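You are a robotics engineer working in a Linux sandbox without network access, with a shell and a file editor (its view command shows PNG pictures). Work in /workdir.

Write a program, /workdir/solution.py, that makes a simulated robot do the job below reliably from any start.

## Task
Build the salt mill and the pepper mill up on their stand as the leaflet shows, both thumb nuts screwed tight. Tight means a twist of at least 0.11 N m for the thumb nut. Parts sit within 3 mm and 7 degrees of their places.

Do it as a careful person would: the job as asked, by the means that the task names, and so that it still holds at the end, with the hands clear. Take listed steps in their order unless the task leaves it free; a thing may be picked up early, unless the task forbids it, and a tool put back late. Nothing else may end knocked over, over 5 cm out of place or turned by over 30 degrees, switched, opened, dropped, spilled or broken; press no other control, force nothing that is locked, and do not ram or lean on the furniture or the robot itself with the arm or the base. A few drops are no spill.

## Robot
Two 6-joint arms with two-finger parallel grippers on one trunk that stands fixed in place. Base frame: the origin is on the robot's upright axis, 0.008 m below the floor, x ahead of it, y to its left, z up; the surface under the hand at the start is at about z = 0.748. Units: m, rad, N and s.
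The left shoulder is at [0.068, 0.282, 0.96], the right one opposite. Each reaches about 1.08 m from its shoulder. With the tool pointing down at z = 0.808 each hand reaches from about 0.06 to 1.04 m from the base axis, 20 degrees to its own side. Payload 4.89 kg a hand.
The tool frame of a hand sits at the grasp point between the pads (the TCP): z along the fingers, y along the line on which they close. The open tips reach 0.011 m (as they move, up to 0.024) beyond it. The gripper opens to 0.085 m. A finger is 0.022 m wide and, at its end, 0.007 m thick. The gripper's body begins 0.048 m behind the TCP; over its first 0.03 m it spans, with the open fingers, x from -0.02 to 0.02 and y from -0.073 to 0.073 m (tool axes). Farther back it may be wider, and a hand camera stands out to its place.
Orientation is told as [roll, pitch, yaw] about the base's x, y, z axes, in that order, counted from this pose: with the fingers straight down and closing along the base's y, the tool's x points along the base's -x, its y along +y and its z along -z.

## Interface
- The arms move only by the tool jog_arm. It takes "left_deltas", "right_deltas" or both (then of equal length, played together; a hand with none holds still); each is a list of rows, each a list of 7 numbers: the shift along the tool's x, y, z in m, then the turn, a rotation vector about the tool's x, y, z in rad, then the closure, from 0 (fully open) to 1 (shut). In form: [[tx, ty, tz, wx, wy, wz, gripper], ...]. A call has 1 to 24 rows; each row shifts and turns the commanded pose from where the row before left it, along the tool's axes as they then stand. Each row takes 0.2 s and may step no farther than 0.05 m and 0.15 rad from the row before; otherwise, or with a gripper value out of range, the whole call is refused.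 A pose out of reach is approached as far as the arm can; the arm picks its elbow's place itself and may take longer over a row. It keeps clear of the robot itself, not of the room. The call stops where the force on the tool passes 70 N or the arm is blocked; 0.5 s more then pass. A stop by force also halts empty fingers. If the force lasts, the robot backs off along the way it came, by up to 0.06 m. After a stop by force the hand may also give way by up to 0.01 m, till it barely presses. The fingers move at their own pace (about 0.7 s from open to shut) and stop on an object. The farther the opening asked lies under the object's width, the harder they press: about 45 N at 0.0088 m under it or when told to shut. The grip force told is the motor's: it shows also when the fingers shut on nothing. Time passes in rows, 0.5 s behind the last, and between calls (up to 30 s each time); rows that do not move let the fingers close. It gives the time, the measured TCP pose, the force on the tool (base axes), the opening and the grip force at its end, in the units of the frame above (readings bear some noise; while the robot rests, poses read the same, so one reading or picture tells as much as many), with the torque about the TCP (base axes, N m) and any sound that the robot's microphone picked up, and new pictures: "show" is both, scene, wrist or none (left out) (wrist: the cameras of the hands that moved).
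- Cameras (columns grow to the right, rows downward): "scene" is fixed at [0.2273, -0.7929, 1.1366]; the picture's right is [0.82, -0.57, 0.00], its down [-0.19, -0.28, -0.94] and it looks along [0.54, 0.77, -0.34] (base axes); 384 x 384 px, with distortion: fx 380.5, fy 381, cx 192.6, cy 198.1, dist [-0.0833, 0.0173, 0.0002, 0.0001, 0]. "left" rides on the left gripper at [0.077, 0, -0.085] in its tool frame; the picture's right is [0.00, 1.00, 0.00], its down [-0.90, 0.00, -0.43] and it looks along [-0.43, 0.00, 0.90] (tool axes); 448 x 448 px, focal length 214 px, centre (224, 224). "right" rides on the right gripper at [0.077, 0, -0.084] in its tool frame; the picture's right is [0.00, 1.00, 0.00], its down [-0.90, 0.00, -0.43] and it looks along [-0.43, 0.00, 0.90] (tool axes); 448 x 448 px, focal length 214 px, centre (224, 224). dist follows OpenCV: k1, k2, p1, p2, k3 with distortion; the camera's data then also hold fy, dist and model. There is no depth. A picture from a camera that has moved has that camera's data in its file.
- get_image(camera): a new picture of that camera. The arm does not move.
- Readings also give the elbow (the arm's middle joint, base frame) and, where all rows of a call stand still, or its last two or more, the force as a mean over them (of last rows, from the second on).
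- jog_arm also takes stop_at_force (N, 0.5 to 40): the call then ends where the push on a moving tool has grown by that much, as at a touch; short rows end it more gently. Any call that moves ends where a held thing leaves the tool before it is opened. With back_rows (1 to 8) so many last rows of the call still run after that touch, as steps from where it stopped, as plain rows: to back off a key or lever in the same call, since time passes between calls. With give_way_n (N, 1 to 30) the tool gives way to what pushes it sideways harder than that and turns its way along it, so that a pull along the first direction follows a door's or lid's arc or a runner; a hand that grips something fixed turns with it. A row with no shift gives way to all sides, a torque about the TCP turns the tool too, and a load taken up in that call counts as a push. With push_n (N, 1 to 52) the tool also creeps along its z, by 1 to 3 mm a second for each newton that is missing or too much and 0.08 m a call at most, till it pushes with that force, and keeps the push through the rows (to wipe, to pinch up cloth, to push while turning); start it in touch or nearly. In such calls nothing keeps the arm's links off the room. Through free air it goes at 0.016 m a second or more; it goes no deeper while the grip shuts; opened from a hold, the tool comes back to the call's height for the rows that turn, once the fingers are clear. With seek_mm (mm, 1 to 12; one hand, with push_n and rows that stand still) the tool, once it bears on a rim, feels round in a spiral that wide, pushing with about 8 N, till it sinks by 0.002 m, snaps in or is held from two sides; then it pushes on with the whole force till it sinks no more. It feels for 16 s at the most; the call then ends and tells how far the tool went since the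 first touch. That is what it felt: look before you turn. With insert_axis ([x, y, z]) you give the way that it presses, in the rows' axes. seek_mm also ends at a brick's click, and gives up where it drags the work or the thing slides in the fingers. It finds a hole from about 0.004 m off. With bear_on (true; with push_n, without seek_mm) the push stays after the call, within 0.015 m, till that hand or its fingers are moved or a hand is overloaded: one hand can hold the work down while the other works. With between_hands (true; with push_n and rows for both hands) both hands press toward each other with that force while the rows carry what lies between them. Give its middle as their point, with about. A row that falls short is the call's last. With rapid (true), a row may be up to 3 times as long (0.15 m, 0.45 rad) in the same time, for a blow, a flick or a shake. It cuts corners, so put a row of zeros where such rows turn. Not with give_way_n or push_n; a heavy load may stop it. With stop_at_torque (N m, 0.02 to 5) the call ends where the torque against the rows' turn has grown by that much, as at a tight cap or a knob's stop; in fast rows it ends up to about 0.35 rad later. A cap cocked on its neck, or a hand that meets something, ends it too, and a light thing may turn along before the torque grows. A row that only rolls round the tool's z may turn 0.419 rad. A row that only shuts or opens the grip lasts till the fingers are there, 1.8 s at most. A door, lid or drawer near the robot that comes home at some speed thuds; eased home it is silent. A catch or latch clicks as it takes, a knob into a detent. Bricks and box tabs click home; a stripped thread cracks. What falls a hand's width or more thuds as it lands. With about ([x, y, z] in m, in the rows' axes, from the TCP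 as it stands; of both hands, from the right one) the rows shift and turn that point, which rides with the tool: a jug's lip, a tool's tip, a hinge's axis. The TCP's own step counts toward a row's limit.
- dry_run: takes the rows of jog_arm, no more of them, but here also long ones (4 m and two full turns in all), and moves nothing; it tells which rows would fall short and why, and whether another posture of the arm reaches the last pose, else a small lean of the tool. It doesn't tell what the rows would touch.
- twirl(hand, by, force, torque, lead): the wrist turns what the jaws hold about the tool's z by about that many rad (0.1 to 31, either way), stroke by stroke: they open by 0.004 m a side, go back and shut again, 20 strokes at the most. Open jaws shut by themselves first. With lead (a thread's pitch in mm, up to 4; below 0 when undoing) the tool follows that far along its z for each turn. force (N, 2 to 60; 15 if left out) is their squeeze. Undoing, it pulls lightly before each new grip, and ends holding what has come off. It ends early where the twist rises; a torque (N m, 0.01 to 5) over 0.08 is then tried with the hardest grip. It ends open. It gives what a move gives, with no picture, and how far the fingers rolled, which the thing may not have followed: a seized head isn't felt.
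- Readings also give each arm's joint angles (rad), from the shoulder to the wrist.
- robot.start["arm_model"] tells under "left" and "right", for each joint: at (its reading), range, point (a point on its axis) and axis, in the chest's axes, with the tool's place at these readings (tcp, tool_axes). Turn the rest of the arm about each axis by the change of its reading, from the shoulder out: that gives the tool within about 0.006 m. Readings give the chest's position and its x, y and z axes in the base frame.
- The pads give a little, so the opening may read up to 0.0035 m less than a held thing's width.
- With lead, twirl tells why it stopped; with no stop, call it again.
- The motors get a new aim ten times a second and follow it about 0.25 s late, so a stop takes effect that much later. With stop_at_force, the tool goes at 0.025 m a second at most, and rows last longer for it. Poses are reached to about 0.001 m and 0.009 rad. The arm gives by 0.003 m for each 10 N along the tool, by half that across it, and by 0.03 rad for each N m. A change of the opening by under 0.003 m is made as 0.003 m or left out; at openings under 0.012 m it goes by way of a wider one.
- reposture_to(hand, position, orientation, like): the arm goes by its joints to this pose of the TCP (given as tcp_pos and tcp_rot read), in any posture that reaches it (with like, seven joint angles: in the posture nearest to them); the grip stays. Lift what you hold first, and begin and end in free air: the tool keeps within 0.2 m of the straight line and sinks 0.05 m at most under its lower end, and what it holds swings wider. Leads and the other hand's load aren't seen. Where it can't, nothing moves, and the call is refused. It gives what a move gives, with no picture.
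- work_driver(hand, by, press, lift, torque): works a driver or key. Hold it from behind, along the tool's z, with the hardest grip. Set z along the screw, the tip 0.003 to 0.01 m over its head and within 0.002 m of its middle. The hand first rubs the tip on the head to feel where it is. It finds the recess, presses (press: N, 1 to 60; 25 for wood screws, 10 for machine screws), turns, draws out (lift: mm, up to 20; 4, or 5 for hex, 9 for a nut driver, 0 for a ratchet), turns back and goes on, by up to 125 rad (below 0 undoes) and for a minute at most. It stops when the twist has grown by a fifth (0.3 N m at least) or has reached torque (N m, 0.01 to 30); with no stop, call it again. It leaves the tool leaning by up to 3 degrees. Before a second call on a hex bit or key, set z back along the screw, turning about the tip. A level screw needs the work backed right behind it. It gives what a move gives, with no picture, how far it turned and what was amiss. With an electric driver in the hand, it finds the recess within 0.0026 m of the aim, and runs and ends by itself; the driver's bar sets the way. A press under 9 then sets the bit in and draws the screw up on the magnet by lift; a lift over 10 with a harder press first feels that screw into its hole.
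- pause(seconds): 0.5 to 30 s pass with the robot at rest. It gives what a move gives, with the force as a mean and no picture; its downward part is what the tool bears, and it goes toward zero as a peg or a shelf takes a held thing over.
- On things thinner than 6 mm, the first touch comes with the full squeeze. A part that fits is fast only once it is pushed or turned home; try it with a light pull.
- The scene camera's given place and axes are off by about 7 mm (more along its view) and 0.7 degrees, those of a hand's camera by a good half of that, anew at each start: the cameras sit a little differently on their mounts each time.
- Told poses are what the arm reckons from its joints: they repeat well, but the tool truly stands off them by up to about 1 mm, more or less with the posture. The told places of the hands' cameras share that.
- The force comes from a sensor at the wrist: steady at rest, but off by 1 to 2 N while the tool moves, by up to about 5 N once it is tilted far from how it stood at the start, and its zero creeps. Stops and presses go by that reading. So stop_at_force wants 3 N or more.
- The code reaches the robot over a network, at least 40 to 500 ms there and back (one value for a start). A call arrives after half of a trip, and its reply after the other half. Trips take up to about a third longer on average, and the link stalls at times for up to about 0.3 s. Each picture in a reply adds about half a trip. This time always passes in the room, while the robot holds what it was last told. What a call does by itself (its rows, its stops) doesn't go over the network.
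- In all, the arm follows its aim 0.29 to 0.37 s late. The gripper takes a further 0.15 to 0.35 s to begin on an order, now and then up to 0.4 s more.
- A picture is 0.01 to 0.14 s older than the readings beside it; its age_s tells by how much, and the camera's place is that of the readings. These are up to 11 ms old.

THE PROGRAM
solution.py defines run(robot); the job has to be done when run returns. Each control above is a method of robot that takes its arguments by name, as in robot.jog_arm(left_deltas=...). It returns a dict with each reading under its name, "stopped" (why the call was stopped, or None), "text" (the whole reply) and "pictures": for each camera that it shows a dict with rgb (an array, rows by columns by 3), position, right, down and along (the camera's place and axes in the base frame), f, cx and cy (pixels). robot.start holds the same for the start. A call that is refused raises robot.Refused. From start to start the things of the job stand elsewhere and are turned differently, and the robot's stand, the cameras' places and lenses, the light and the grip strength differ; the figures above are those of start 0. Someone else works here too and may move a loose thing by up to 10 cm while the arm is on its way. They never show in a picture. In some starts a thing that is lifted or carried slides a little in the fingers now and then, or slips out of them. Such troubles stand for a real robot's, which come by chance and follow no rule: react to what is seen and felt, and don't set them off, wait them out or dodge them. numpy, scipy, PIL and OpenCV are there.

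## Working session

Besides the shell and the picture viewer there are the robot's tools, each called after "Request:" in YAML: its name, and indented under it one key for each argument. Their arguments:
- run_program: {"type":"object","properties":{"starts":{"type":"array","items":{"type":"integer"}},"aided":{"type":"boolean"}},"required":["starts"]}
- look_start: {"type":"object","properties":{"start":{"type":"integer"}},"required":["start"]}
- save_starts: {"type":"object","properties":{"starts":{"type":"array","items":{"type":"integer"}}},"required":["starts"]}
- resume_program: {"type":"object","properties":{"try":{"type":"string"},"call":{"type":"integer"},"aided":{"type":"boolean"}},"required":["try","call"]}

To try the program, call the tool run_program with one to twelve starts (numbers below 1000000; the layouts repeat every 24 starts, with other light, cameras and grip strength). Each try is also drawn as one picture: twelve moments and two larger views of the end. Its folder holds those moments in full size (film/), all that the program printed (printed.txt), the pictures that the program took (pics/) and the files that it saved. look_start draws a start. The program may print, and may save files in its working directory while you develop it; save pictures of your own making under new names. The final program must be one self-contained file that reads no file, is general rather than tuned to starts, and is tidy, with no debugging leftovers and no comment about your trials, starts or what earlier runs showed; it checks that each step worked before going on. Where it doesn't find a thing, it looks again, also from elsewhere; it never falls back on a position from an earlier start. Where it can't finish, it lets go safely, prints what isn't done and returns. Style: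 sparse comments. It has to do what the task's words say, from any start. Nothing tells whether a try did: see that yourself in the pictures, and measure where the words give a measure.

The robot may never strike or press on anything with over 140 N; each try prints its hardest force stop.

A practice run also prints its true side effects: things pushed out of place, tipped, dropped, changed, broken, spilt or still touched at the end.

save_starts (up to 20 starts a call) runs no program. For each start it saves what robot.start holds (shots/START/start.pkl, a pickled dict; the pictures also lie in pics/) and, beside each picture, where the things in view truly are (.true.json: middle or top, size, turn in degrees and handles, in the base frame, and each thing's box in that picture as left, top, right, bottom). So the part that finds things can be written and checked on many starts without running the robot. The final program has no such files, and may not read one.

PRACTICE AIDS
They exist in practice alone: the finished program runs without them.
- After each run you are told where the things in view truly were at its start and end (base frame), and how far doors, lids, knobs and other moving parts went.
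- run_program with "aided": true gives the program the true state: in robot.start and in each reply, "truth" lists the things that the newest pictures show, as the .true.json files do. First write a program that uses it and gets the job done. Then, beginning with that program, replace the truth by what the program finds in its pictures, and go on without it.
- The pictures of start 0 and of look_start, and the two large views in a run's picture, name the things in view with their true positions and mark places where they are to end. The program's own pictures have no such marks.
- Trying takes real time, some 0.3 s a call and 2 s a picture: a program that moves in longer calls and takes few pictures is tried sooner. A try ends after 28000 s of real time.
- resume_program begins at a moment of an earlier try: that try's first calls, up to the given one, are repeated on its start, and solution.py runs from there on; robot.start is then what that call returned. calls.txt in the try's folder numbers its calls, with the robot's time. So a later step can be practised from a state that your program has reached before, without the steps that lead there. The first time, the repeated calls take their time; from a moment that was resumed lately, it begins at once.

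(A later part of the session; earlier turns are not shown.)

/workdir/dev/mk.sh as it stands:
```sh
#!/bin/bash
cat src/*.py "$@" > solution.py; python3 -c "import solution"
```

```bash
cd /workdir && cat src/d_parts.py src/e_world.py
```

```text
# ---------------------------------------------------------------- parts

class Shape:
    """A turned part. Its profile gives radius and height in mm, up the outside and down the bore."""

    def __init__(self, profile, tilts, bulk=200):
        corners = np.array(profile, float) * MM
        self.radius, self.height = corners.max(0)
        self.corners, self.spacing = corners, np.sqrt(self.radius * .3 * MM)
        sides = np.roll(corners, -1, 0) - corners
        self.normals = unit(sides[:, ::-1] * [1, -1])
        self.solid = np.zeros((600, 120), np.uint8)
        cv2.fillPoly(self.solid, [np.round(corners * 4e3 + [0, 1]).astype(np.int32)], 1)
        rims = [(i, a) for i, (r, _) in enumerate(corners)
                for a in np.linspace(0, 2 * np.pi, round(np.sqrt(r * self.radius) * 7 / self.spacing), False)]
        self.rim_of, self.rim_way = np.array([i for i, _ in rims]), heading(np.array([a for _, a in rims]))
        self.sharp = dot(self.normals, np.roll(self.normals, 1, 0))[self.rim_of] < .825
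        counts = np.maximum(np.round(norm(sides) / self.spacing), 1).astype(int)
        self.side_of = np.repeat(np.arange(len(sides)), counts)
        self.dots, self.runs = dashes(list(zip(corners, corners + sides)), self.spacing)
        self.bulk = bulk * MM
        span = np.hypot(self.radius, self.height / 2)
        self.poses = np.array([heading(a) * np.sin(t) + UP * np.cos(t) for t in np.radians(tilts) for a in
                               np.linspace(0, 2 * np.pi, max(1, round(np.sin(t) * (6 + 600 * span))), False)])
        self.sketches = None

    def rest_height(self, axis):
        """How high the middle lies over the ground."""
        up = axis[..., 2:]
        return (self.corners[:, 0] * np.sqrt(abs(1 - up ** 2)) - (self.corners[:, 1] - self.height / 2) * up).max(-1)

    def sketch(self, way, poses):
        """A few outline points and tangents about the middle, for each axis, as seen from this way."""
        if self.sketches is None:
            middle, self.sketches = UP * self.height / 2, []
            for angle in np.linspace(.01, np.pi - .01, 46):
                points, tangents, _ = self.outline(middle + .3 * np.array([np.sin(angle), 0, np.cos(angle)]))
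                few = spread_out((points - middle) @ turn([0, angle, 0])[:, :2], 32)
                self.sketches.append([points[few] - middle, tangents[few]])
            self.sketches = np.array(self.sketches)
        aside = unit(np.cross(poses, way))
        axes = np.stack([np.cross(aside, poses), aside, poses], 1)
        index = np.round(np.arccos(np.clip(poses @ way, -1, 1)) / np.pi * 45).astype(int)
        return self.sketches[index].swapaxes(0, 1) @ axes

    def in_sight(self, points, eye):
        steps = np.geomspace(2.5 * MM, np.hypot(self.height, 2 * self.radius), 24)[:, None, None]
        path = points + steps * unit(eye - points)
        r, z = np.round(norm(path[..., :2]) * 4e3).astype(int), np.round(path[..., 2] * 4e3).astype(int)
        return ~self.solid[np.clip(z + 1, 0, 599), np.minimum(r, 119)].any(0)

    def outline(self, eye):
        """Points, tangents and surface normals of the outlines and sharp rims seen from the eye."""
        rim = spun(self.corners[self.rim_of], self.rim_way)
        flanks = [spun(self.normals[self.rim_of - k], self.rim_way) for k in (0, 1)]
        a, b = (dot(flank, eye - rim) > 0 for flank in flanks)
        found = [np.array([rim, np.cross(UP, self.rim_way), unit(sum(flanks))])[:, (a != b) | (a & self.sharp)]]
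        normals = self.normals[self.side_of]
        graze = dot(normals, self.dots - [0, eye[2]]) / (normals[:, 0] * norm(eye[:2]) + 1e-12)
        for side in (-1, 1):
            way = heading(np.arctan2(eye[1], eye[0]) + side * np.arccos(np.clip(graze, -1, 1)))
            found.append(np.array([spun(v, way) for v in (self.dots, self.runs, normals)])[:, abs(graze) < 1])
        found = np.hstack(found)
        return found[:, self.in_sight(found[0] + .5 * MM * found[2], eye)]

    def skin(self, eye):
        """Points that show the part's colour to the eye."""
        way = heading(np.arctan2(eye[1], eye[0]) + np.arange(10) * np.pi / 5)[:, None]
        normals = self.normals[self.side_of]
        points, normals = (spun(v[(self.dots[:, 1] < self.bulk) & (normals[:, 0] > -.1)], way) for v in (self.dots, normals))
        facing = dot(normals, unit(eye - points))
        keep = facing >= min(.4, facing.max())
        seen = self.in_sight(points[keep], eye)
        return points[keep][seen | ~seen.any()]


def spread_out(points, count):
    chosen, gap = [], norm(points - points.mean(0)) + 1
    for _ in range(count):
        chosen.append(gap.argmax())
        gap = np.minimum(gap, norm(points - points[chosen[-1]]))
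    return chosen


def spun(profile, way):
    return profile[..., :1] * way + profile[..., 1:] * UP


SHAPES = {
    'shaft': Shape([(4.5, 0), (12.2, 0), (12.2, 8), (6.7, 18.6), (2.8, 18.6), (2.8, 133), (0, 133), (0, 8), (4.5, 8)],
                   (0, 94), 18),
    'ring': Shape([(13.5, 0), (23.2, 0), (23.2, 3.6), (17.9, 3.6), (17.9, 19), (10, 19)], (0, 25, 108, 180)),
    'spring': Shape([(3.8, 0), (5.4, 0), (5.4, 21), (3.8, 21)], (0, 90)),
    'bush': Shape([(3.3, 0), (8.3, 0), (8.3, 10.5), (3.3, 10.5)], (0, 90)),
    'body': Shape([(18.5, 0), (23.3, 0), (23.3, 20), (21.5, 34), (19.6, 50), (20.4, 64), (23.1, 84), (14, 84),
                   (14, 17), (18.5, 17)], (0, 90, 180)),
    'guide': Shape([(3.3, 0), (13, 0), (13, 5.5), (17.8, 5.5), (17.8, 14), (3.3, 14)], (0, 20, 42, 90, 180)),
    'head': Shape([(18.5, 0), (22.5, 0), (23.7, 7), (23.7, 18), (22.2, 24), (19, 29), (13, 33), (3.3, 33),
                   (3.3, 9), (18.5, 9)], (0, 20, 180)),
    'nut': Shape([(3.8, 0), (8.7, 0), (10.8, 3), (10.8, 13.2), (7.5, 17.5), (0, 17.5), (0, 14), (3, 14)],
                 (0, 90, 130, 180)),
}


# Tints against the stand's slate; where there are two, the salt mill's comes first.
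TINTS = {'shaft': [(.65, .15, .07), (-.2, .22, .1)], 'ring': [(1.15, .1, .04), (-.1, .05, .04)],
         'spring': [(.42, .15, .08)], 'bush': [(.1, 1.05, .85)], 'body': [(.6, .52, .19), (-.25, .72, .33)],
         'guide': [(-.25, .02, .02)], 'head': [(1, .45, .15), (-.28, .47, .28)], 'nut': [(.58, .07, .04)]}
USUAL_FIT = dict(shaft=.55, ring=.78, spring=.48, bush=.75, body=.72, guide=.8, head=.76, nut=.6)


class Part:
    """A part's pose: its middle, its axis from bottom to top and, if known, a side of a shaft's square socket."""

    def __init__(self, kind, middle, axis, scale):
        self.kind, self.shape, self.scale = kind, SHAPES[kind], scale
        self.middle, self.axis = np.array(middle, float), unit(axis)
        self.radius, self.height = self.shape.radius * scale, self.shape.height * scale
        self.square, self.tint, self.rating, self.misses = None, np.zeros(3), 0., 0

    @property
    def foot(self):
        return self.middle - self.axis * self.height / 2

    @property
    def axes(self):
        return np.array([*across(self.axis), self.axis])

    @property
    def upright(self):
        return self.axis[2] > .9999

    def at(self, middle, axis):
        part = copy.copy(self)
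        part.middle, part.axis = np.array(middle), unit(axis)
        return part

    def moved(self, shift, rotation=np.eye(3)):
        part = self.at(shift + rotation @ self.middle, rotation @ self.axis)
        part.square = None if self.square is None else rotation @ self.square
        return part

    def distance(self, points):
        along = (points - self.middle) @ self.axis
        radial = np.sqrt(abs(dot(points - self.middle, points - self.middle) - along ** 2)) - self.radius
        along = abs(along) - self.height / 2
        return np.hypot(np.maximum(radial, 0), np.maximum(along, 0)) + np.minimum(np.maximum(radial, along), 0)

    def hull(self):
        corners = self.shape.corners[cv2.convexHull(np.float32(self.shape.corners), returnPoints=False)[:, 0]]
        points = spun(corners, heading(np.arange(12) * np.pi / 6)[:, None]).reshape(-1, 3)
        return self.foot + points @ self.axes * self.scale

    def outline(self, eye):
        axes = self.axes
        points, tangents, _ = self.shape.outline(axes @ (eye - self.foot) / self.scale) @ axes
        return self.foot + points * self.scale, tangents

    def skin(self, eye):
        axes = self.axes
        points = self.foot + self.shape.skin(axes @ (eye - self.foot) / self.scale) @ axes * self.scale
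        return points[points[:, 2] >= np.median(points[:, 2]) - 1e-6] if self.kind == 'nut' else points

    def settle(self, views, reaches, resting=True):
        """Draws the outline onto the pictures' edges; a resting part only slides and turns."""
        for reach in reaches:
            found, (level_way, rising_way) = [], across(self.axis)
            for view in views:
                points, tangents = self.outline(view.place)
                slope, offset, trust = view.match(points, tangents, reach, .6)
                twist = np.cross(points - self.middle, slope)
                found.append(np.c_[slope, twist @ level_way, twist @ rising_way, offset, trust])
            found = np.vstack(found)
            stiffness = np.array([200, 200, 200, 3, 3.])
            if resting:
                stiffness[2:4 + (abs(self.axis[2]) > .999)] = 1e6
            step = robust_step(found[:, :5], found[:, 5], found[:, 6], stiffness, 0, reach / 2.5)
            self.middle += step[:3]
            self.axis = turn(step[3] * level_way + step[4] * rising_way) @ self.axis
        return self

    def rate(self, views):
        """Notes how well the pictures' edges follow the outline, and the part's colour against grey."""
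        outlines = [self.outline(view.place) for view in views]
        fit, seen = np.hstack([view.agreement(*outline) for view, outline in zip(views, outlines)])
        bulk = (np.vstack([points for points, _ in outlines]) - self.foot) @ self.axis < self.shape.bulk * self.scale
        self.fit = min((fit * seen)[some].sum() / max(seen[some].sum(), .5 * some.sum(), 1) + bonus
                       for some, bonus in ((bulk | True, 0), (bulk, .1)))
        tints = []
        for view in views:
            uv = view.project(self.skin(view.place))
            if view.shows(uv).any():
                tints.append(np.median(view.tint(uv)[view.shows(uv)], 0) - view.mount.grey)
        self.tint = np.median(tints, 0) if tints else np.zeros(3)
        usual = np.array(TINTS[self.kind])
        oddness = norm((self.tint - usual) / ([.3, .05, .03] + usual * [0, .3, .2])).min()
        self.rating = self.fit / USUAL_FIT[self.kind] - .12 * max(oddness - 2, 0) - .05 * (self.axis[2] < .9999)
        if self.kind == 'nut':
            self.rating += self.sheen([view for view in views if norm(view.place - self.middle) < .23])
        if self.kind == 'spring':
            self.rating += np.mean([self.glitter(view) for view in views]) + .15 * (abs(self.axis[2]) < .01)
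        return self

    def glitter(self, view):
        """A spring's coils blur its outline, but make it stand out as a patch full of edges."""
        way = unit(view.place - self.middle)
        ways, rim = heading(YAWS)[:, :2] @ across(way), self.radius + 5 * norm(view.place - self.middle) / view.f
        halo = self.middle + ways * rim + np.sign(ways @ self.axis)[:, None] * self.axis * self.height * .4
        inside, outside = (norm(sample(view.grain(), view.project(p))).mean() for p in (self.skin(view.place), halo))
        return .6 * (inside - outside - .3)

    def sheen(self, views):
        """A nut mirrors the table, but its cap looks plain and its knurl, if lit, streaked along the axis."""
        ways, marks, streaks = heading(YAWS) @ self.axes, [], []
        cap = self.foot + self.axis * self.height + ways * self.radius * np.array([.15, .3, .4])[:, None, None]
        knurl = self.middle + ways * self.radius + self.axis * self.height * np.array([-.2, -.05, .1])[:, None, None]
        for view in views:
            eye = unit(view.place - self.middle)
            lit = (ways @ eye > .5) & (2 * (ways @ eye) * ways[:, 2] > eye[2] + .2)
            if eye @ self.axis > .45:
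                marks.append(norm(sample(view.grain(), view.project(cap))).mean() - .15)
            if lit.any():
                streaks.append(view.agreement(knurl[:, lit], self.axis)[0].mean() - .3)
        return .7 * (np.mean(streaks or [0]) - max(np.mean(marks or [0]), 0)) + .12 * bool(streaks)


def best_views(views, point, count):
    return sorted((v for v in views if v.shows(v.project(point))), key=lambda v: norm(v.place - point))[:count]


def likeness(kind, views, poses, middles, offsets, scale, step):
    """Edge agreement for each pose (an axis and a middle) when shifted by each of the offsets."""
    total = 0
    for view in views:
        way = view.place - middles.mean(0)
        points, tangents = SHAPES[kind].sketch(unit(way), poses)
        points = middles[:, None] + points * scale
        wanted = np.float32(doubled(view.trace(points, tangents)[1])).reshape(len(poses), -1, 1)
        x, y, z = (np.float32((points - view.place) @ a)[:, None] + np.float32(offsets @ a)[:, None]
                   for a in view.axes.T)
        u, v = ((float(view.f) * w / z + float(m)).reshape(len(poses), -1) for w, m in zip((x, y), view.middle))
        seen = cv2.remap(view.grain(min(round(.5 * step * view.f / norm(way)), 3)), u, v, cv2.INTER_NEAREST)
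        total = total + (seen.reshape(len(poses), len(offsets), -1) @ wanted)[..., 0] / points.shape[1]
    return total / len(views)


def lattice(span, step, dimensions):
    ticks = np.arange(step / 2 - span, span, step)
    return np.array(np.meshgrid(*[ticks] * dimensions)).reshape(dimensions, -1).T


def resting_guesses(kind, views, spot, room, span, step):
    """For each pose in which a part can rest, its best score and middle near the spot."""
    shape, grounds = SHAPES[kind], room.ground(spot[:2] + lattice(span, step, 2))
    offsets = grounds - grounds.mean(0)
    middles = grounds.mean(0) + UP * shape.rest_height(shape.poses)[:, None] * room.scale
    scores = likeness(kind, views, shape.poses, middles, offsets, room.scale, step)
    return scores.max(1), middles + offsets[scores.argmax(1)]


def leaning_guess(part, views):
    """The best pose near this one for a part that leans on something."""
    step = min(1.5 * MM, part.radius / 5)
    pitch = 2.4 * step / np.hypot(part.radius, part.height / 2)
    turns = lattice(6 * pitch, pitch, 2)
    poses = turn(turns[norm(turns) < 6 * pitch] @ across(part.axis)) @ part.axis
    offsets = lattice(3.5 * step, step, 3) * [1, 1, 2]
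    scores = likeness(part.kind, views, poses, part.middle[None], offsets, part.scale, step)
    i, k = np.unravel_index(scores.argmax(), scores.shape)
    return Part(part.kind, part.middle + offsets[k], poses[i], part.scale)


def examine(kind, views, spot, room, span=.02):
    """The pose of a part of this kind near the spot that best explains the pictures."""
    poses = SHAPES[kind].poses
    scores, middles = resting_guesses(kind, views, spot, room, span, min(.003, SHAPES[kind].radius / 4))
    found, tilts = [], np.round(poses[:, 2], 3)
    for tilt in np.unique(tilts):
        order = [i for i in np.argsort(-scores) if tilts[i] == tilt]
        opposite = [i for i in order if level(poses[i]) @ poses[order[0]] < -.01]
        found += [Part(kind, middles[i], poses[i], room.scale).settle(views, (4, 3, 2)).rate(views)
                  for i in (order if kind == 'nut' and span > .015 else order[:1] + opposite[:1])
                  if scores[i] > .6 * scores.max() or i == 0]
    for part in found:
        part.rating -= .3 * (.5 < part.axis[2] < .9999 and not room.props(part)) + room.doubt(part)
    best = max(found, key=lambda part: part.rating)
    if kind == 'shaft' and best.upright or not room.props(best):
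        return best
    leaning = leaning_guess(best, views).settle(views, (3, 2, 2), False).rate(views)
    leaning.rating -= room.doubt(leaning) + (.03 if kind in ('guide', 'head') else .12)
    return leaning if leaning.rating > best.rating and leaning.axis[2] < .995 else best


# ---------------------------------------------------------------- the table and what is on it

ORDER = ('shaft', 'ring', 'spring', 'bush', 'body', 'guide', 'head', 'nut')
MILLS = ('salt', 'pepper')
LEVELS = dict(shaft=0, ring=0, spring=18.6, bush=39.6, body=3.6, guide=81.6, head=87.6, nut=120.6)
WORK_WIDTH, WORK_DEPTH = .68, .76
SILL_WIDTH, SILL_HEIGHT, SILL_START = .06, .29, .62
SURE, LIKELY, POSSIBLE = .75, .5, .3


class Room:
    def __init__(self, views, stand):
        self.stand, self.scale = stand, stand.scale
        self.table = stand.top[2] - STAND_TOP * self.scale
        plan = Plan(views, self.table, .004)
        grey = plan.greyness()
        self.leaflet = spot_leaflet(plan, grey, stand)
        self.wall, self.front = spot_walls(plan, grey, self.leaflet.top)
        self.leftward = np.cross(self.front, UP)
        self.boards, self.pins, self.loose, self.in_hand = [], [], [], []
        self.mistaken, self.failed_grasps = [], []
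        self.mills = {mill: [] for mill in MILLS}

    def home(self, kind, mill):
        rise = LEVELS[kind] * MM + SHAPES[kind].height / 2
        part = Part(kind, self.stand.seat(mill) + UP * rise * self.scale, UP, self.scale)
        part.rating = 1.
        return part

    def things(self):
        return self.loose + self.mills['salt'] + self.mills['pepper']

    def count(self, kind):
        return sum(thing.kind == kind for thing in self.things())

    def ground(self, places):
        points = np.c_[places, np.full(len(places), self.table)]
        for slab in self.boards + [self.stand]:
            points[slab.distance(points) < 0, 2] = slab.top[2]
        return points

    def tiles(self, around, radius, step):
        """Points on the ground where a part could be."""
        offsets = lattice(radius, step, 2)
        points = self.ground(around[:2] + offsets[norm(offsets) < radius])
        depth = (points - self.wall) @ self.front
        return points[(self.leaflet.distance(points) > -step / 2) & (depth > .04) & (depth < WORK_DEPTH)
                      & (abs((points - self.stand.top) @ self.leftward) < WORK_WIDTH)]

    def distance(self, points, ignore=(), ground=True):
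        """How far the points are from everything; exact up to 0.09 m."""
        flat = points.reshape(-1, 3)
        low, high = flat.min(0) - .17, flat.max(0) + .17
        back, side = (points - self.wall) @ self.front, (self.wall - points) @ self.leftward
        sill = np.maximum.reduce([side - SILL_WIDTH, points[..., 2] - self.table - SILL_HEIGHT, SILL_START - back])
        gap = np.minimum.reduce([back, side, sill]) - .02
        near = [p for p in self.things() if p not in ignore and (p.middle > low).all() and (p.middle < high).all()]
        for thing in near + [self.leaflet] + ground * (self.boards + self.pins + [self.stand]):
            gap = np.minimum(gap, thing.distance(points))
        return np.minimum(gap, points[..., 2] - self.table) if ground else gap

    def props(self, part):
        """Whether there is anything that this part could lean on."""
        hull = part.middle + (part.hull() - part.middle) * 1.15
        return np.ptp(self.ground(hull[:, :2])[:, 2]) > 0 or any(
            thing.distance(hull).min() < 0 for thing in self.things() + self.pins + [self.leaflet]
            if thing.distance(part.middle) > 0)

    def doubt(self, part):
        """The stand's edges and lettering are easily taken for a small part."""
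        lettering = min(label.distance(part.middle) for label in self.stand.labels()) < .012
        return .15 * (self.stand.distance(part.middle - UP * .03) < .01) + .45 * (lettering and part.kind == 'spring')

    def uncharted(self):
        """The height up to which parts that are not located for sure may stand."""
        known = [part.kind for part in self.things() + self.in_hand if part.rating > LIKELY]
        heights = [SHAPES[kind].height for kind in ORDER if known.count(kind) < 2]
        return self.table + (max(heights) + BOARD_TOP) * self.scale if heights else self.table

    def taken(self, part):
        """Whether something known already fills this part's place."""
        core = part.middle + part.axis * part.height * np.array([[-.4], [0], [.4]])
        pegs = [norm(level(part.middle - self.stand.seat(mill))) < .012 for mill in MILLS]
        fixed = [slab.distance(part.hull()).min() < -.006 for slab in self.boards + [self.stand, self.leaflet]]
        others = self.things() + [ghost for ghost in self.mistaken if ghost.kind == part.kind]
        return any(pegs + fixed + [thing.distance(core).min() < .3 * part.radius for thing in others])

    def candidates(self, kind, views, tiles, count):
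        """The likeliest parts of a kind on these tiles, best first."""
        step, guesses, found = .004 if SHAPES[kind].radius > .015 else .04 / 15, [], []
        for tile in tiles:
            near = best_views(views, tile, 4)
            patch = self.ground(tile[:2] + lattice(.03, .003, 2)) + UP * .01
            if near and np.mean([norm(sample(v.grain(), v.project(patch))) > .5 for v in near]) > .03:
                scores, middles = resting_guesses(kind, near, tile, self, .02, step)
                scores[0] += .05
                i = scores.argmax()
                guesses.append((scores[i], Part(kind, middles[i], SHAPES[kind].poses[i], self.scale), near))
        guesses = sorted((g for g in guesses if not self.taken(g[1])), key=lambda g: -g[0])[:8 * count]
        rough = [(part.settle(near, (3,)).rate(near), near) for _, part, near in guesses]
        for part, near in sorted(rough, key=lambda pair: self.doubt(pair[0]) - pair[0].rating):
            if len(found) < count and all(other.distance(part.middle) > .003 for other in found):
                found.append(examine(kind, best_views(views, part.middle, 5) or near, part.middle, self, .012))
        return sorted(found, key=lambda part: -part.rating)
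```

```bash
cd /workdir && cat src/f_arm.py src/g_plan.py; cat dev/harness.py
```

```text
# ---------------------------------------------------------------- arms

UPPER_ARM, FOREARM, STRETCH, ROLL_LIMIT = .425, .392, .8, 2.95
GRAIN = 1.2 * MM


def finger_points(shut, spread):
    """Corners of the room that the fingers take between these two openings."""
    tip, inner, outer = tip_reach(shut), shut / 2, spread / 2 + .007
    points = [(x, y, tip - z) for x in (-.011, 0, .011) for y in (inner, outer) for z in (0, .012, .026)]
    points += [(x, outer + .007, tip - z) for x in (-.008, .008) for z in (.006, .02, .036)]
    return np.array([(x, side * y, z) for x, y, z in points for side in (-1, 1)])


def hand_balls(width):
    """Balls (x, y, z, radius) that hold the gripper behind its fingers, and the camera."""
    h, tip = width / 2 / MM, tip_reach(width) / MM
    half = [(x, y, z, 12) for x in (-10, 10)
            for y, z in ((h + 12, tip - 46), (h + 24, tip - 50), (h / 2 + 41, tip / 2 - 62), (60, -74))]
    half += [(0, 12, -68, 22), (0, 30, -88, 26), (-42, 6, -102, 23)]
    middle = [(83, 0, -100, 23), (55, 0, -118, 18)] + [(0, 0, -z, 46) for z in (125, 160, 200, 242)]
    return np.array(half + [(x, -y, z, r) for x, y, z, r in half] + middle) * MM


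def carried(points, tcps, tools):
    return tcps[:, None] + points @ tools.swapaxes(1, 2)


class Arm:
    def __init__(self, robot, name):
        self.robot, self.name, self.side = robot, name, 1 if name == 'left' else -1
        self.shoulder = np.array([.06, .42 * self.side, .96])
        self.rest = np.array([.33, .38 * self.side, 1.05])
        self.mount, self.closure, self.held, self.grip = Mount(), 0., None, 0.
        self.read(robot.start)

    def read(self, reply):
        self.reply, self.stopped = reply, reply.get('stopped')
        self.tcp, self.width = np.array(reply[self.name + '_tcp_pos']), reply[self.name + '_width']
        self.tool = Rotation.from_euler('xyz', reply[self.name + '_tcp_rot']).as_matrix() @ TOOL_DOWN
        self.roll = -self.side * reply[self.name + '_joint angles'][-1]

    def load(self):
        return self.held.moved(self.tcp, self.tool)

    def call(self, control, **arguments):
        try:
            self.read(getattr(self.robot, control)(**arguments))
        except self.robot.Refused as refusal:
            raise Trouble(f'{control} was refused: {refusal}') from refusal

    def picture(self):
        picture = self.robot.get_image(camera=self.name)['pictures'][self.name]
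        return View(picture, self.mount, self.tcp, self.tool, self.width)

    def wrist(self, tcps, ways):
        """The last joint's place, the axis of the elbow and that of the middle wrist joint."""
        centre = tcps - .242 * ways
        x, y, _ = (centre - self.shoulder).T
        hinge = heading(np.arctan2(y, x) + self.side * np.arcsin(np.minimum(.134 / np.hypot(x, y), 1)) + np.pi / 2)
        return centre, hinge, unit(np.cross(ways, hinge))

    def rolls(self, tcps, tools):
        out = self.wrist(tcps, tools[..., 2])[2]
        return np.arctan2(dot(out, tools[..., 1]), -dot(out, tools[..., 0]))

    def links(self, tcps, tools, strain=0.):
        """Points along the wrist and forearm, and whether the poses are in reach."""
        centre, hinge, out = self.wrist(tcps, tools[..., 2])
        knuckle = centre - .1 * out
        end = knuckle + self.side * .134 * hinge
        span, way = norm(end - self.shoulder)[:, None], unit(end - self.shoulder)
        along = (span ** 2 + UPPER_ARM ** 2 - FOREARM ** 2) / (2 * span)
        elbow = self.shoulder + way * along + np.cross(way, hinge) * np.sqrt(np.maximum(UPPER_ARM ** 2 - along ** 2, 0))
        points = [centre - .04 * tools[..., 2], knuckle - .02 * out, (knuckle + end) / 2]
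        points += [end + (elbow - end) * k for k in (0, .15, .3, .5)]
        in_reach = (span[:, 0] < STRETCH + strain) & (centre[:, 0] > .27 - strain)
        return np.stack(points, 1), in_reach

    def reaches(self, tcps, tools):
        hand = carried(np.array([[0, 0, 0], LENS, [0, 0, -.242]]), tcps, tools)
        own_side = (-self.side * hand[..., 1] < .12 + 1.6 * np.maximum(hand[..., 0] - .45, 0)).all(1)
        return self.links(tcps, tools)[1] & own_side & (abs(self.rolls(tcps, tools)) < ROLL_LIMIT)

    def from_other(self, points):
        """How far the points are from the other arm when that is parked."""
        return norm(np.maximum(points * [1, self.side, -1] + [-.39, .3, 1.02], 0))

    def body_gap(self, distance, tcps, tools, width):
        balls, links = hand_balls(width), self.links(tcps, tools)[0]
        points = np.hstack([carried(balls[:, :3], tcps, tools), links])
        radii = np.r_[balls[:, 3], [.06] * links.shape[1]]
        return (np.minimum(distance(points), self.from_other(points)) - radii).min(1)

    def gap(self, room, tcps, tools):
        def distance(points):
            return np.minimum(room.distance(points), points[..., 2] - room.uncharted())

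        width = max(self.width, FULL_OPEN * (1 - self.closure))
        tips = finger_points(min(self.width, FULL_OPEN * (1 - self.closure)), width)
        if self.held:
            tips = np.vstack([tips, self.held.hull()])
        return np.minimum(distance(carried(tips, tcps, tools)).min(1), self.body_gap(distance, tcps, tools, width))

    def jog(self, rows, **options):
        rows = [[*map(float, row), float(self.closure)] for row in rows]
        for first in range(0, len(rows), 24):
            self.call('jog_arm', **{self.name + '_deltas': rows[first:first + 24]}, **options)
            if self.held and ('left the tool' in (self.stopped or '') or self.width < .65 * self.grip):
                raise Slipped(f'the {self.held.kind} slipped out of the fingers')
            if self.stopped and not options:
                raise Trouble(self.stopped)
            if self.stopped:
                return

    def open_to(self, width):
        self.closure = np.clip(1 - width / FULL_OPEN, 0, 1)
        self.jog(np.zeros((2, 6)))

    def sweep(self, start, tcp, tool):
        """Poses from start to the goal, on which the last joint stays within its range."""
        first, last = self.roll + wrap(self.rolls(start, self.tool) - self.roll), self.rolls(tcp, tool)
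        least = int(max(norm(tcp - start) / .045, abs(last - first) / .3)) + 1
        for count in range(least, least + 60):
            k = np.linspace(0, 1, count + 1)[:, None]
            tcps, ways = start + k * (tcp - start), unit(self.tool[:, 2] + k * (tool - self.tool)[:, 2])
            out, rolls = self.wrist(tcps, ways)[2], first + k * (last - first)
            x = -np.cos(rolls) * out - np.sin(rolls) * np.cross(ways, out)
            tools = np.stack([x, np.cross(ways, x), ways], -1)
            tools[0] = self.tool
            if norm(turn_vector(tools[:-1].swapaxes(1, 2) @ tools[1:])).max() < .145:
                return tcps, tools
        raise Trouble('the arm is not in the posture that its moves are planned for')

    def over(self, tcp, tool, height, inward):
        """Where a climb from the pose to this height ends, drawn in as far as the reach demands."""
        top = np.r_[tcp[:2], max(tcp[2], height)]
        tops = top + (inward + np.arange(0, .05, .005)[:, None]) * unit(level(self.shoulder * [1, .5, 1] - tcp))
        return tops[self.links(tops, tool[None], .01)[1].argmax()] if height > tcp[2] else top

    def go(self, tcp, tool, height=0., inward=0.):
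        """Moves to the pose by way of this height."""
        def climb(low, high):
            first = (high - low) * UP if norm(level(high - low)) < MM else UP * min(.07, high[2] - low[2])
            return [first, high - low - first]

        start, end = self.over(self.tcp, self.tool, height, inward), self.over(tcp, tool, height, inward)
        tcps, tools = self.sweep(start, end, tool)
        back = tools[:-1].swapaxes(1, 2)
        rows = [row for leg in climb(self.tcp, start) for row in straight(leg @ self.tool)]
        rows += [*np.c_[(back @ np.diff(tcps, axis=0)[..., None])[..., 0], turn_vector(back @ tools[1:])], np.zeros(6)]
        self.jog(rows + [row for leg in climb(tcp, end)[::-1] for row in straight(-leg @ tool)])

    def way(self, room, tcp, tool):
        """The lowest way to the pose that keeps clear of everything, or None."""
        heights, ways = np.arange(min(self.tcp[2], tcp[2]), max(room.table + .42, tcp[2] + .02), .015), []
        for way in [(height, inward) for inward in (0, .06, .14) for height in heights]:
            tcps, tools = self.sweep(self.over(self.tcp, self.tool, *way), self.over(tcp, tool, *way), tool)
            halfway = (tcps[1:] + tcps[:-1]) / 2, (tools[1:] + tools[:-1]) / 2
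            gap = min(self.gap(room, tcps, tools).min(), self.gap(room, *halfway).min())
            ways.append((gap - .01 * (not self.links(tcps, tools, .012)[1].all()), way))
            if ways[-1][0] > .016 + way[1] / 3:
                break
        gap, way = max(ways)
        return way if gap > 0 else None

    def travel(self, room, tcp, tool, detour=True):
        way = self.way(room, tcp, tool)
        if way:
            self.go(tcp, tool, *way)
        elif detour:
            self.travel(room, self.rest, aimed(0), False)
            self.travel(room, tcp, tool, False)
        else:
            raise Trouble('there is no clear way for the arm')

    def shift(self, by, pace=.045, **options):
        self.jog(straight(by @ self.tool, pace) or np.zeros((1, 6)), **options)

    def trim(self, tcp, tool, about=np.zeros(3)):
        """Takes out what is left of the error, as it counts at the point about (tool axes)."""
        for _ in range(3):
            twist = turn_vector(self.tool.T @ tool)
            twist *= abs(twist) > .011
            error = (tcp + tool @ about - self.tcp) @ self.tool - turn(twist) @ about
            row = np.r_[np.round(error / GRAIN) * GRAIN, twist].clip(-.028, .028)
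            if not row.any():
                return
            self.jog([row, np.zeros(6)])

    def lower(self, height, pace, force=4):
        """Goes down to this height; tells how far above it a touch came."""
        if self.tcp[2] > height:
            self.shift(UP * (height - self.tcp[2]), pace, stop_at_force=force)
        return self.tcp[2] - height

    def feel_down(self, stages):
        """Goes down by stages, each a height and a pace; tells whether it touched."""
        for height, pace in stages:
            if self.tcp[2] > height + MM / 2:
                self.lower(height, pace)
                if self.stopped:
                    return True
        return False


def straight(by, pace=.045):
    count = int(np.ceil(norm(by) / pace - 1e-3))
    return [np.r_[by / count, 0, 0, 0]] * count + [np.zeros(6)] if count else []


# ---------------------------------------------------------------- grasps

# Width, stretches of the side to hold, lowest point for the fingers when fitting (all mm), and leans for fitting.
Hold = namedtuple('Hold', 'width stretches floor leans')
HOLDS = dict(shaft=Hold(5.8, [(100, 131), (35, 55)], 95, (0, .2, .4)), ring=Hold(35.6, [(5, 18.5)], 5.8, (.62,)),
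             spring=Hold(11, [(2, 20)], 2, (.45, .55, .62)), bush=Hold(16.2, [(.5, 10.5)], -6, (.4, .5, .62)),
             body=Hold(45.8, [(74, 84), (2, 12)], 60, (0, .2, .4)), guide=Hold(35.3, [(6, 14)], 6.3, (0, .2, .4)),
             head=Hold(47.3, [(5, 21)], 2, (0, .2, .4)), nut=Hold(21.7, [(3, 13.5)], 2.5, (0,)))
REVERSIBLE = ('spring', 'bush')
# Half width (x) and face (z) of the palm and of the wrist behind it.
PALM_STEPS = ((.019, -.044), (.061, -.078))
HEADROOM = .034
TILT_LIMIT = 1.02
LEANS = np.array([0, .2, .35, .5, .6, .7, .8, .95, 1.2, 1.4, 1.7, 2, 2.2, 2.4, 2.55, 2.8, 3.1])
SETTLES_FROM = dict(shaft=0, ring=.3, spring=0, bush=.5, body=0, guide=.3, head=.2, nut=.25)


class Grasp:
    """A hand's pose on a part; lean is the angle between the fingers and the part's downward axis."""

    def __init__(self, arm, part, tcp, tool, lean, spread, merit):
        self.arm, self.tcp, self.tool, self.lean, self.spread, self.merit = arm, tcp, tool, lean, spread, merit
        self.width = HOLDS[part.kind].width * MM * part.scale
        self.held = part.moved(-tcp @ tool, tool.T)


def hold_places(part, stretch, lean, floor):
    """Places of the finger tips (along the part, across it) and how well the pads hold there."""
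    low, high = np.array(stretch) * MM * part.scale
    up, aside = np.mgrid[low - .014:high:.0012, -.009:.0091:.003 if part.upright else .001].reshape(2, -1)
    side = np.linspace(low, high, 21) - up[:, None]
    x = aside[:, None] * np.cos(lean) - side * np.sin(lean)
    z = aside[:, None] * np.sin(lean) + side * np.cos(lean)
    depth = np.minimum(.011 - abs(x), np.minimum(z + .0005, .036 - z))
    contact = np.clip(depth / .003, 0, 1).mean(1) * (high - low)
    keep = (contact > .002) & (depth.max(1) > .0025) & (up - .011 * abs(np.sin(lean)) >= floor)
    return up[keep], aside[keep], np.log(contact[keep] / .01) + 50 * depth.max(1)[keep] - 25 * abs(aside[keep])


def grasps(room, arms, part, leans, floor=-1., centred=False, under=()):
    """The best clear grasps on the part for each arm and lean, best first."""
    width, found, ignore = HOLDS[part.kind].width * MM * part.scale, [], [part, *under]
    frames = part.axes.T @ turn(UP * YAWS[:, None])
    for lean in leans:
        tools = frames @ aimed(0, lean)
        usable = np.flatnonzero((tools[:, 2, 2] < -np.cos(TILT_LIMIT)) & (abs(tools[:, 2, 1]) < .2))
        up, aside, hold = np.hstack([hold_places(part, stretch, lean, floor) for stretch in HOLDS[part.kind].stretches])
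        i, k = (a.ravel() for a in np.meshgrid(usable, np.flatnonzero((abs(aside) < 1e-6) | (not centred))))
        if not len(i):
            continue
        tools = tools[i]
        tcps = (part.foot + up[k, None] * part.axis + aside[k, None] * frames[i, :, 0]
                - tip_reach(width) * tools[..., 2])
        for spread in (width + .016, width + .008):
            tips = carried(finger_points(width, spread), tcps, tools)
            fingers = np.minimum(room.distance(tips, ignore), room.distance(tips, ignore, False) - .002).min(1)
            merit = (hold[k] + np.log(np.clip(fingers, 1e-4, .003) / .003) / 2 + 30 * (spread - width)
                     + 2 * (-tools[:, 2, 2] - 1) - abs(tools[:, 2, 1]))
            for failed in room.failed_grasps:
                merit -= 1.5 * (norm(tcps - failed.tcp) < .03) * ((tools * failed.tool).sum((1, 2)) > 2.75)
            for arm in arms:
                clear = np.flatnonzero((fingers > .0004) & arm.reaches(tcps, tools) & arm.reaches(tcps + UP * .07, tools))
                if not len(clear):
                    continue
                gap = arm.body_gap(room.distance, tcps[clear], tools[clear], spread)
                total = (merit[clear] + 20 * np.minimum(gap, .015)
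                         - .05 * abs(arm.rolls(tcps[clear], tools[clear]) - arm.roll)
                         - .6 * norm(level(arm.tcp - part.middle)))
                total[gap < .002] = -np.inf
                order = np.argsort(-total)
                others = np.unique(np.round(aside[k[clear[order]]] / .004), return_index=True)[1]
                for j in order[np.union1d(np.arange(len(order))[:3], others)]:
                    if gap[j] >= .002:
                        found.append(Grasp(arm, part, tcps[clear[j]], tools[clear[j]], lean, spread, total[j]))
    return sorted(found, key=lambda grasp: -grasp.merit)


def setting(room, arm, held, width, middle, tools, rise, ignore=()):
    """The best of these ways to turn the hand for setting what it holds down at middle, or None."""
    tcps = middle - tools @ held.middle
    gap = np.minimum(arm.body_gap(lambda points: room.distance(points, ignore), tcps, tools, width + .012),
                     room.distance(carried(finger_points(width, width + .012), tcps, tools), ignore, False).min(1))
    usable = (gap > .002) & arm.reaches(tcps, tools) & arm.reaches(tcps + UP * rise, tools)
    merit = np.where(usable, 40 * np.minimum(gap, .025) - .1 * abs(arm.rolls(tcps, tools) - arm.roll), -np.inf)
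    return (tcps[merit.argmax()], tools[merit.argmax()]) if usable.any() else None


def mill_setting(room, arm, held, width, mill, yaws=YAWS):
    home = room.home(held.kind, mill)
    tools = turn(UP * yaws[:, None]) @ swing(TOOL_DOWN @ held.axis, UP) @ TOOL_DOWN
    return setting(room, arm, held, width, home.middle, tools, entry_height(room, home, mill) + HEADROOM, room.mills[mill])


def clears_palm(room, held, mill):
    """Whether the shaft's tip stays clear of the hand when the held part is home."""
    tip = held.foot + held.axis * entry_height(room, room.home(held.kind, mill), mill)
    return held.kind == 'shaft' or not any(abs(tip[0]) < half and tip[2] < face for half, face in PALM_STEPS)


def entry_height(room, home, mill):
    """How far above its home a part meets the peg or the shaft."""
    top = PEG_TOP - SEAT if home.kind == 'shaft' else SHAPES['shaft'].height
    return room.stand.seat(mill)[2] + top * room.scale - home.foot[2]


def free_spots(room, arms, ignore=()):
    """Roomy places on the table that both hands reach, best first."""
    spots = room.tiles(room.stand.top, .45, .02)
    spots = spots[(spots[:, 2] == room.table) & ((spots - room.wall) @ room.front < WORK_DEPTH - .1)]
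    slabs = np.min([slab.distance(spots) for slab in room.boards + [room.stand]], 0)
    space = np.minimum(room.distance(spots + UP * .01, ignore, False), slabs + .01)
    far = np.max([norm(level(spots - arm.shoulder)) for arm in arms], 0)
    merit = np.minimum(space, .1) - np.maximum(far - .8, 0) - .3 * np.maximum(.53 - spots[:, 0], 0) - .05 * far
    chosen = []
    for i in np.argsort(-merit):
        if space[i] > .045 and len(chosen) < 20 and (norm(spots[chosen] - spots[i]) > .05).all():
            chosen.append(i)
    return spots[chosen]


def can_raise(room, arm, middle, axes, height):
    """Whether the hand has room to stand up a part that lies along each of these axes."""
    yaws = turn(UP * np.arctan2(axes[:, 1], axes[:, 0])[:, None])
    tcps, able = middle + level(axes) * (height / 2 + .03) + UP * .02, False
    for tools in (yaws @ aimed(np.pi, .6), yaws @ aimed(0, -.95)):
        able |= arm.reaches(tcps, tools) & (arm.body_gap(lambda p: room.distance(p, (), False), tcps, tools, .06) > .01)
    return able & (axes @ room.front > .2)


def table_setting(room, arm, held, width, spots, choosy=True):
    """How to set the held part on the table, upright if that can be, else lying or upside down: pose and merit."""
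    lean = np.arctan2(-held.axis[0], -held.axis[2])
    slack = SETTLES_FROM[held.kind]
    steepest, highest = (TILT_LIMIT, .0005 + .008 * slack) if choosy else (TILT_LIMIT + .1, .01)
    tilts = [(share * min(slack, abs(lean)), -share * slack) for share in ((0, .5, 1) if slack else (0,))]
    tilts += [(np.pi / 2, -5)] * int(abs(lean) > 1.1) + [(np.pi, -12)] * int(abs(lean) > 2.3)
    for tilt, merit in tilts:
        slant = lean - np.sign(lean) * tilt
        tools = turn(UP * YAWS[:, None]) @ aimed(0, slant)
        rest = held.shape.rest_height(tools[0] @ held.axis) * held.scale
        fall = max(0, .0015 - rest - ((finger_points(width, width) - held.middle) @ tools[0, 2]).min())
        if abs(slant) > steepest or fall > highest:
            continue
        for spot in spots:
            good = tools
            if choosy and tilt == np.pi / 2:
                good = tools[can_raise(room, arm, spot + UP * rest, tools @ held.axis, held.height)]
            pose = setting(room, arm, held, width, spot + UP * (rest + fall), good, .05) if len(good) else None
            if pose:
                return pose, merit - 150 * fall - .8 * slant ** 2
    return None, -np.inf




# ---- dev harness
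import pickle,time,traceback,builtins
np.set_printoptions(suppress=True,precision=1,linewidth=200)
_LOG=[];_REC=[];_J=[None];_T=[0]
def _say(*a):
    _LOG.append(f'{_T[0]:.0f} '+' '.join(map(str,a))); open('log.txt','a').write(_LOG[-1]+'\n')
def print(*a):
    builtins.print(f'{_T[0]:.0f}',*a); _say('PRINT',*a)
def _d(p): return None if p is None else f'{p.kind}{p.middle*1e3} tilt{np.degrees(np.arccos(p.axis[2].clip(-1,1))):.0f} r{p.rating:.2f} b{p.tint[0]:.2f}'
def _pv(v):
    if not hasattr(v,'_p'): v._p=dict(png=cv2.imencode('.png',v.rgb)[1],f=v.f,cx=v.middle[0]+.5,cy=v.middle[1]+.5,position=v.told_place,right=v.told_axes[:,0],down=v.told_axes[:,1],along=v.told_axes[:,2],mount=v.mount.__dict__,tcp=v.tcp,tool=v.tool,width=v.width,truth=getattr(v,'truth',None),t=getattr(v,'t',0))
    return v._p
def _pp(p): return None if p is None else (p.kind,p.middle.copy(),p.axis.copy(),p.scale,p.rating,p.tint,p.square)
def _room(r): return dict(stand=(r.stand.top.copy(),r.stand.yaw,r.scale),table=r.table,leaflet=(r.leaflet.top,r.leaflet.yaw),wall=r.wall,front=r.front,boards=[(b.top.copy(),b.yaw,b.half,b.scale) for b in r.boards],pins=[(b.top,b.yaw,b.half,b.scale) for b in r.pins],loose=[_pp(p) for p in r.loose],mills={m:[_pp(p) for p in r.mills[m]] for m in MILLS})
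def _tr(p,views):
    T=[t for v in views[::-1] for t in (getattr(v,'truth',None) or []) if p.kind in t['name'].split() and (p.kind!='shaft' or 'burr' in t['name'])]
    if not T: return ''
    t=min(T,key=lambda t:norm(t['centre']-p.middle)); return f"| {t['name'][:5]} err{(p.middle-t['centre'])*1e3} tilt{t['tilt']}"
def _wrap(owner,name,after=None,before=None):
    f=globals()[name] if owner is None else getattr(owner,name)
    def g(*a,**k):
        if before: before(*a,**k)
        r=f(*a,**k)
        if after: after(r,*a,**k)
        return r
    if owner is None: globals()[name]=g
    else: setattr(owner,name,g)
_V=[]
def _pic(v,arm): v.truth=arm.robot.last.get('truth'); v.t=_T[0]; _V.append(v); del _V[:-8]
_wrap(Arm,'picture',_pic)
def _ex(p,kind,views,spot,room,*a,**k):
    if not a: _REC.append(('examine',kind,[_pv(v) for v in views],spot.copy(),_room(room),_pp(p))); _say('  examine',len(views),_d(p),_tr(p,views))
_wrap(None,'examine',_ex)
def _cand(r,room,kind,views,tiles,count): _REC.append(('candidates',kind,[_pv(v) for v in views],tiles,_room(room))); _say('  cand',kind,len(views),[(tuple(int(x) for x in p.middle[:2]*1e3),round(float(p.rating),2)) for p in r])
_wrap(Room,'candidates',_cand)
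_wrap(Job,'survey',lambda r,j,o:_say('survey',j.room.stand.top*1e3,round(np.degrees(j.room.stand.yaw),1),round(j.room.scale,3),len(j.room.boards),len(j.room.loose),(j.room.leaflet.top-j.room.stand.top)*1e3,round((j.room.leaflet.top-j.room.wall)@j.room.front,2)))
def _fit(j,k,m): _say('FIT',k,m,'call',j.robot.n); _REC.append(('fit',k,m,j.robot.n,_room(j.room),[a.mount.__dict__ for a in j.arms],list(j.done)))
_wrap(Job,'fit',before=_fit)
_wrap(Job,'pick',lambda r,j,p,g:_say('  gripped w',round((g.arm.width-g.width)*1e3,1)),lambda j,p,g:_say('  pick',g.arm.name,'lean',g.lean,'tilt',round(np.arccos(-g.tool[2,2].clip(-1,1)),2),'merit',round(g.merit,2),'held',g.held.middle*1e3))
_wrap(Job,'put_down',before=lambda j,a:_say('  put_down'))
def _hold(j,a): _V.clear(); j._h=a.held
def _held(r,j,a): _REC.append(('hold',_pp(j._h),[_pv(v) for v in _V],None,_room(j.room))); _say('  hold',_d(a.load()),_tr(a.load(),_V[-1:]),f'slide{r*1e3:.1f} st{j.room.stand.agreement(_V[-1:]):.2f}')
_wrap(Job,'check_hold',_held,_hold)
_wrap(Job,'on_mill',lambda r,j,k,m:(_say('  on_mill',_d(r)),_REC.append(('on_mill',k,[_pv(v) for v in _V[-3:]],m,_room(j.room)))))
_wrap(Job,'refind_stand',lambda r,j:_say('  stand',j.room.stand.top*1e3,np.degrees(j.room.stand.yaw)))
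_wrap(Job,'mount',lambda r,j,p,g,m:_say('  after',_d(j.room.home(p.kind,m).rate(_V[-1:])),_tr(j.room.home(p.kind,m),_V[-1:])))
def _low(r,a,h,*x):
    if a.stopped: _say('    touch',round(r*1e3,1),'' if not a.held else (a.load().foot-min((_J[0].room.home(a.held.kind,m).foot for m in MILLS),key=lambda f:norm(level(f-a.load().foot))))*1e3)
_wrap(Arm,'lower',_low)
_wrap(Job,'insert',lambda r,j,a,m,*x:_say('  seated',(a.load().foot-j.room.home(a.held.kind,m).foot)*1e3,a.reply[a.name+'_wrist_force']))
_wrap(Job,'__init__',lambda r,j,rb:_J.__setitem__(0,j))
class _R:
    def __init__(s,r): s.r=r; s.start=r.start; s.Refused=r.Refused; s.n=0; s.t0=time.time(); s.cpu=time.process_time()
    def __getattr__(s,n):
        def f(**k):
            s.cpu=time.process_time()
            if time.time()-s.t0>_LIMIT: raise TimeoutError('wall')
            s.n+=1; r=s.last=getattr(s.r,n)(**k); _T[0]=r.get('time',_T[0])
            if n=='twirl': _say('  twirl',r.get('fingers rolled'),r['stopped'],r[k['hand']+'_tcp_pos'])
            elif r.get('stopped') and 'as was asked' not in r['stopped']: _say('  STOP',s.n,r['stopped'])
            return r
        return f
_run=run; _LIMIT=4200
def _watch(r):
    import os,sys,threading
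    while True:
        threading.Event().wait(5)
        if time.process_time()-r.cpu>150 or time.time()-r.t0>_LIMIT+400:
            for f in sys._current_frames().values(): _say('WATCHDOG',''.join(traceback.format_stack(f))[-900:])
            os._exit(1)
def run(robot):
    r=_R(robot)
    import threading; threading.Thread(target=_watch,args=(r,),daemon=True).start()
    try: _run(r)
    except Exception: print(traceback.format_exc()[-900:])
    _say('cpu',round(time.process_time()))
    pickle.dump(_REC,open('rec.pkl','wb'))
```

```bash
cd /workdir && export OMP_NUM_THREADS=1 && dev/mk.sh && cat dev/mock2.py | head -80 && (timeout 500 python3 dev/mock2.py 18:41 18:47 17:27 18:31 2>&1 | uniq | head -40)
```

```text
# planner-only replay on surveyed rooms of real runs: mock2.py run:start[:kind:tilt] ...
src=open('dev/mock.py').read(); exec(open('dev/rec.py').read()); exec(src[src.index('class Mock'):src.index('for s in map(int')])
start={k:v for k,v in pickle.load(open('shots/0/start.pkl','rb')).items() if k!='pictures'}
for a in sys.argv[1:]:
    a=a.split(':'); f=f'data/room{a[0]}_{a[1]}.pk'
    if not os.path.exists(f):
        R=rec(int(a[0]),int(a[1])); d=[r for r in R if r[0]=='fit'][0][4]; V=[mkv(x) for x in [r for r in R if r[0]=='candidates'][0][2]]
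        n=Room(V,mkroom(d).stand); d['wall'],d['front']=n.wall,n.front; pickle.dump(d,open(f,'wb')); del R,V
    room=mkroom(pickle.load(open(f,'rb'))); job=Job(Mock(start)); job.room=room; out=[]; t0=time.time(); rng=np.random.default_rng(int(a[1]))
    for p in room.loose:
        p.rating=1
        if len(a)>2 and p.kind==a[2]:
            t=np.radians(float(a[3])); p.axis=heading(rng.uniform(0,6.3))*np.sin(t)+UP*np.cos(t); p.square=None
            S=free_spots(room,job.arms,[p]); p.middle=S[rng.integers(len(S))]+UP*p.shape.rest_height(p.axis)*p.scale
    align_to_fingers=lambda v:0; T=room.tiles(room.stand.top,.53,.04); n=len(job.scan(T[abs((T-room.stand.top)@room.front)<.3],job.first_look(0)))
    examine=fake; Part.rate=lambda p,v:p; Job.feel_square=lambda j,arm,*x:setattr(arm.held,'square',np.array([0,1.,0])); Job.seek=lambda *x:False
    try: job.build()
    except Trouble as e: print('FAIL',e)
    print(':'.join(a),n,round(job.robot.t),round(time.time()-t0),f'side{(room.wall-room.stand.top)@room.leftward:.2f}',' '.join(o for o in out if o[3].isdigit()),flush=True)
18:41 23 681 26 side0.73 bod90R-2 bod90R-0.8
18:47 25 731 32 side0.73 bod90R-2 bod90R0.8 hea21L-0.2
17:27 25 766 41 side0.74 bod90L1.7 bod90L-0.8 gui31R0 hea16R0
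18:31 24 771 46 side0.75 hea18R0 hea27L-0.2 nut180L-2.55 nut90L0.7
```

```bash
cd /workdir && export OMP_NUM_THREADS=1 && (timeout 560 python3 dev/mock2.py 19:63 19:63:nut:180 19:66 2>&1 | uniq | head -40) & cd /workdir && export OMP_NUM_THREADS=1 && (timeout 560 python3 dev/mock2.py 19:66:nut:180 19:51:nut:90 17:35 18:28:shaft:94 2>&1 | uniq | head -40); wait
```

```text
19:63 23 668 26 side0.69 bod90R1.7 bod90R-0.8
19:63:nut:180 23 783 46 side0.69 bod90R1.7 bod90R-0.95 nut180L2.2 nut90L0.6 nut180L2.2 nut90L0.6
salt spring: a spring was not found
FAIL the spring of the salt mill could not be fitted
19:66 25 214 6 side0.78 
salt spring: a spring was not found
FAIL the spring of the salt mill could not be fitted
19:66:nut:180 25 214 7 side0.78 
19:51:nut:90 25 820 42 side0.74 bod90L1.7 bod90L-0.8 gui29R0 hea16R0 nut90L0.7 nut90L-1.2
17:35 26 780 31 side0.74 bod90L1.7 bod90L-0.8 bod90R0.95 gui42L-0.35
18:28:shaft:94 25 785 38 side0.79 sha94R0.95 sha94R0.95 gui11L0.2 hea28R0.2 hea25L0
```

```bash
cd /workdir && dev/mk.sh dev/harness.py
```

```text
(no output)
```

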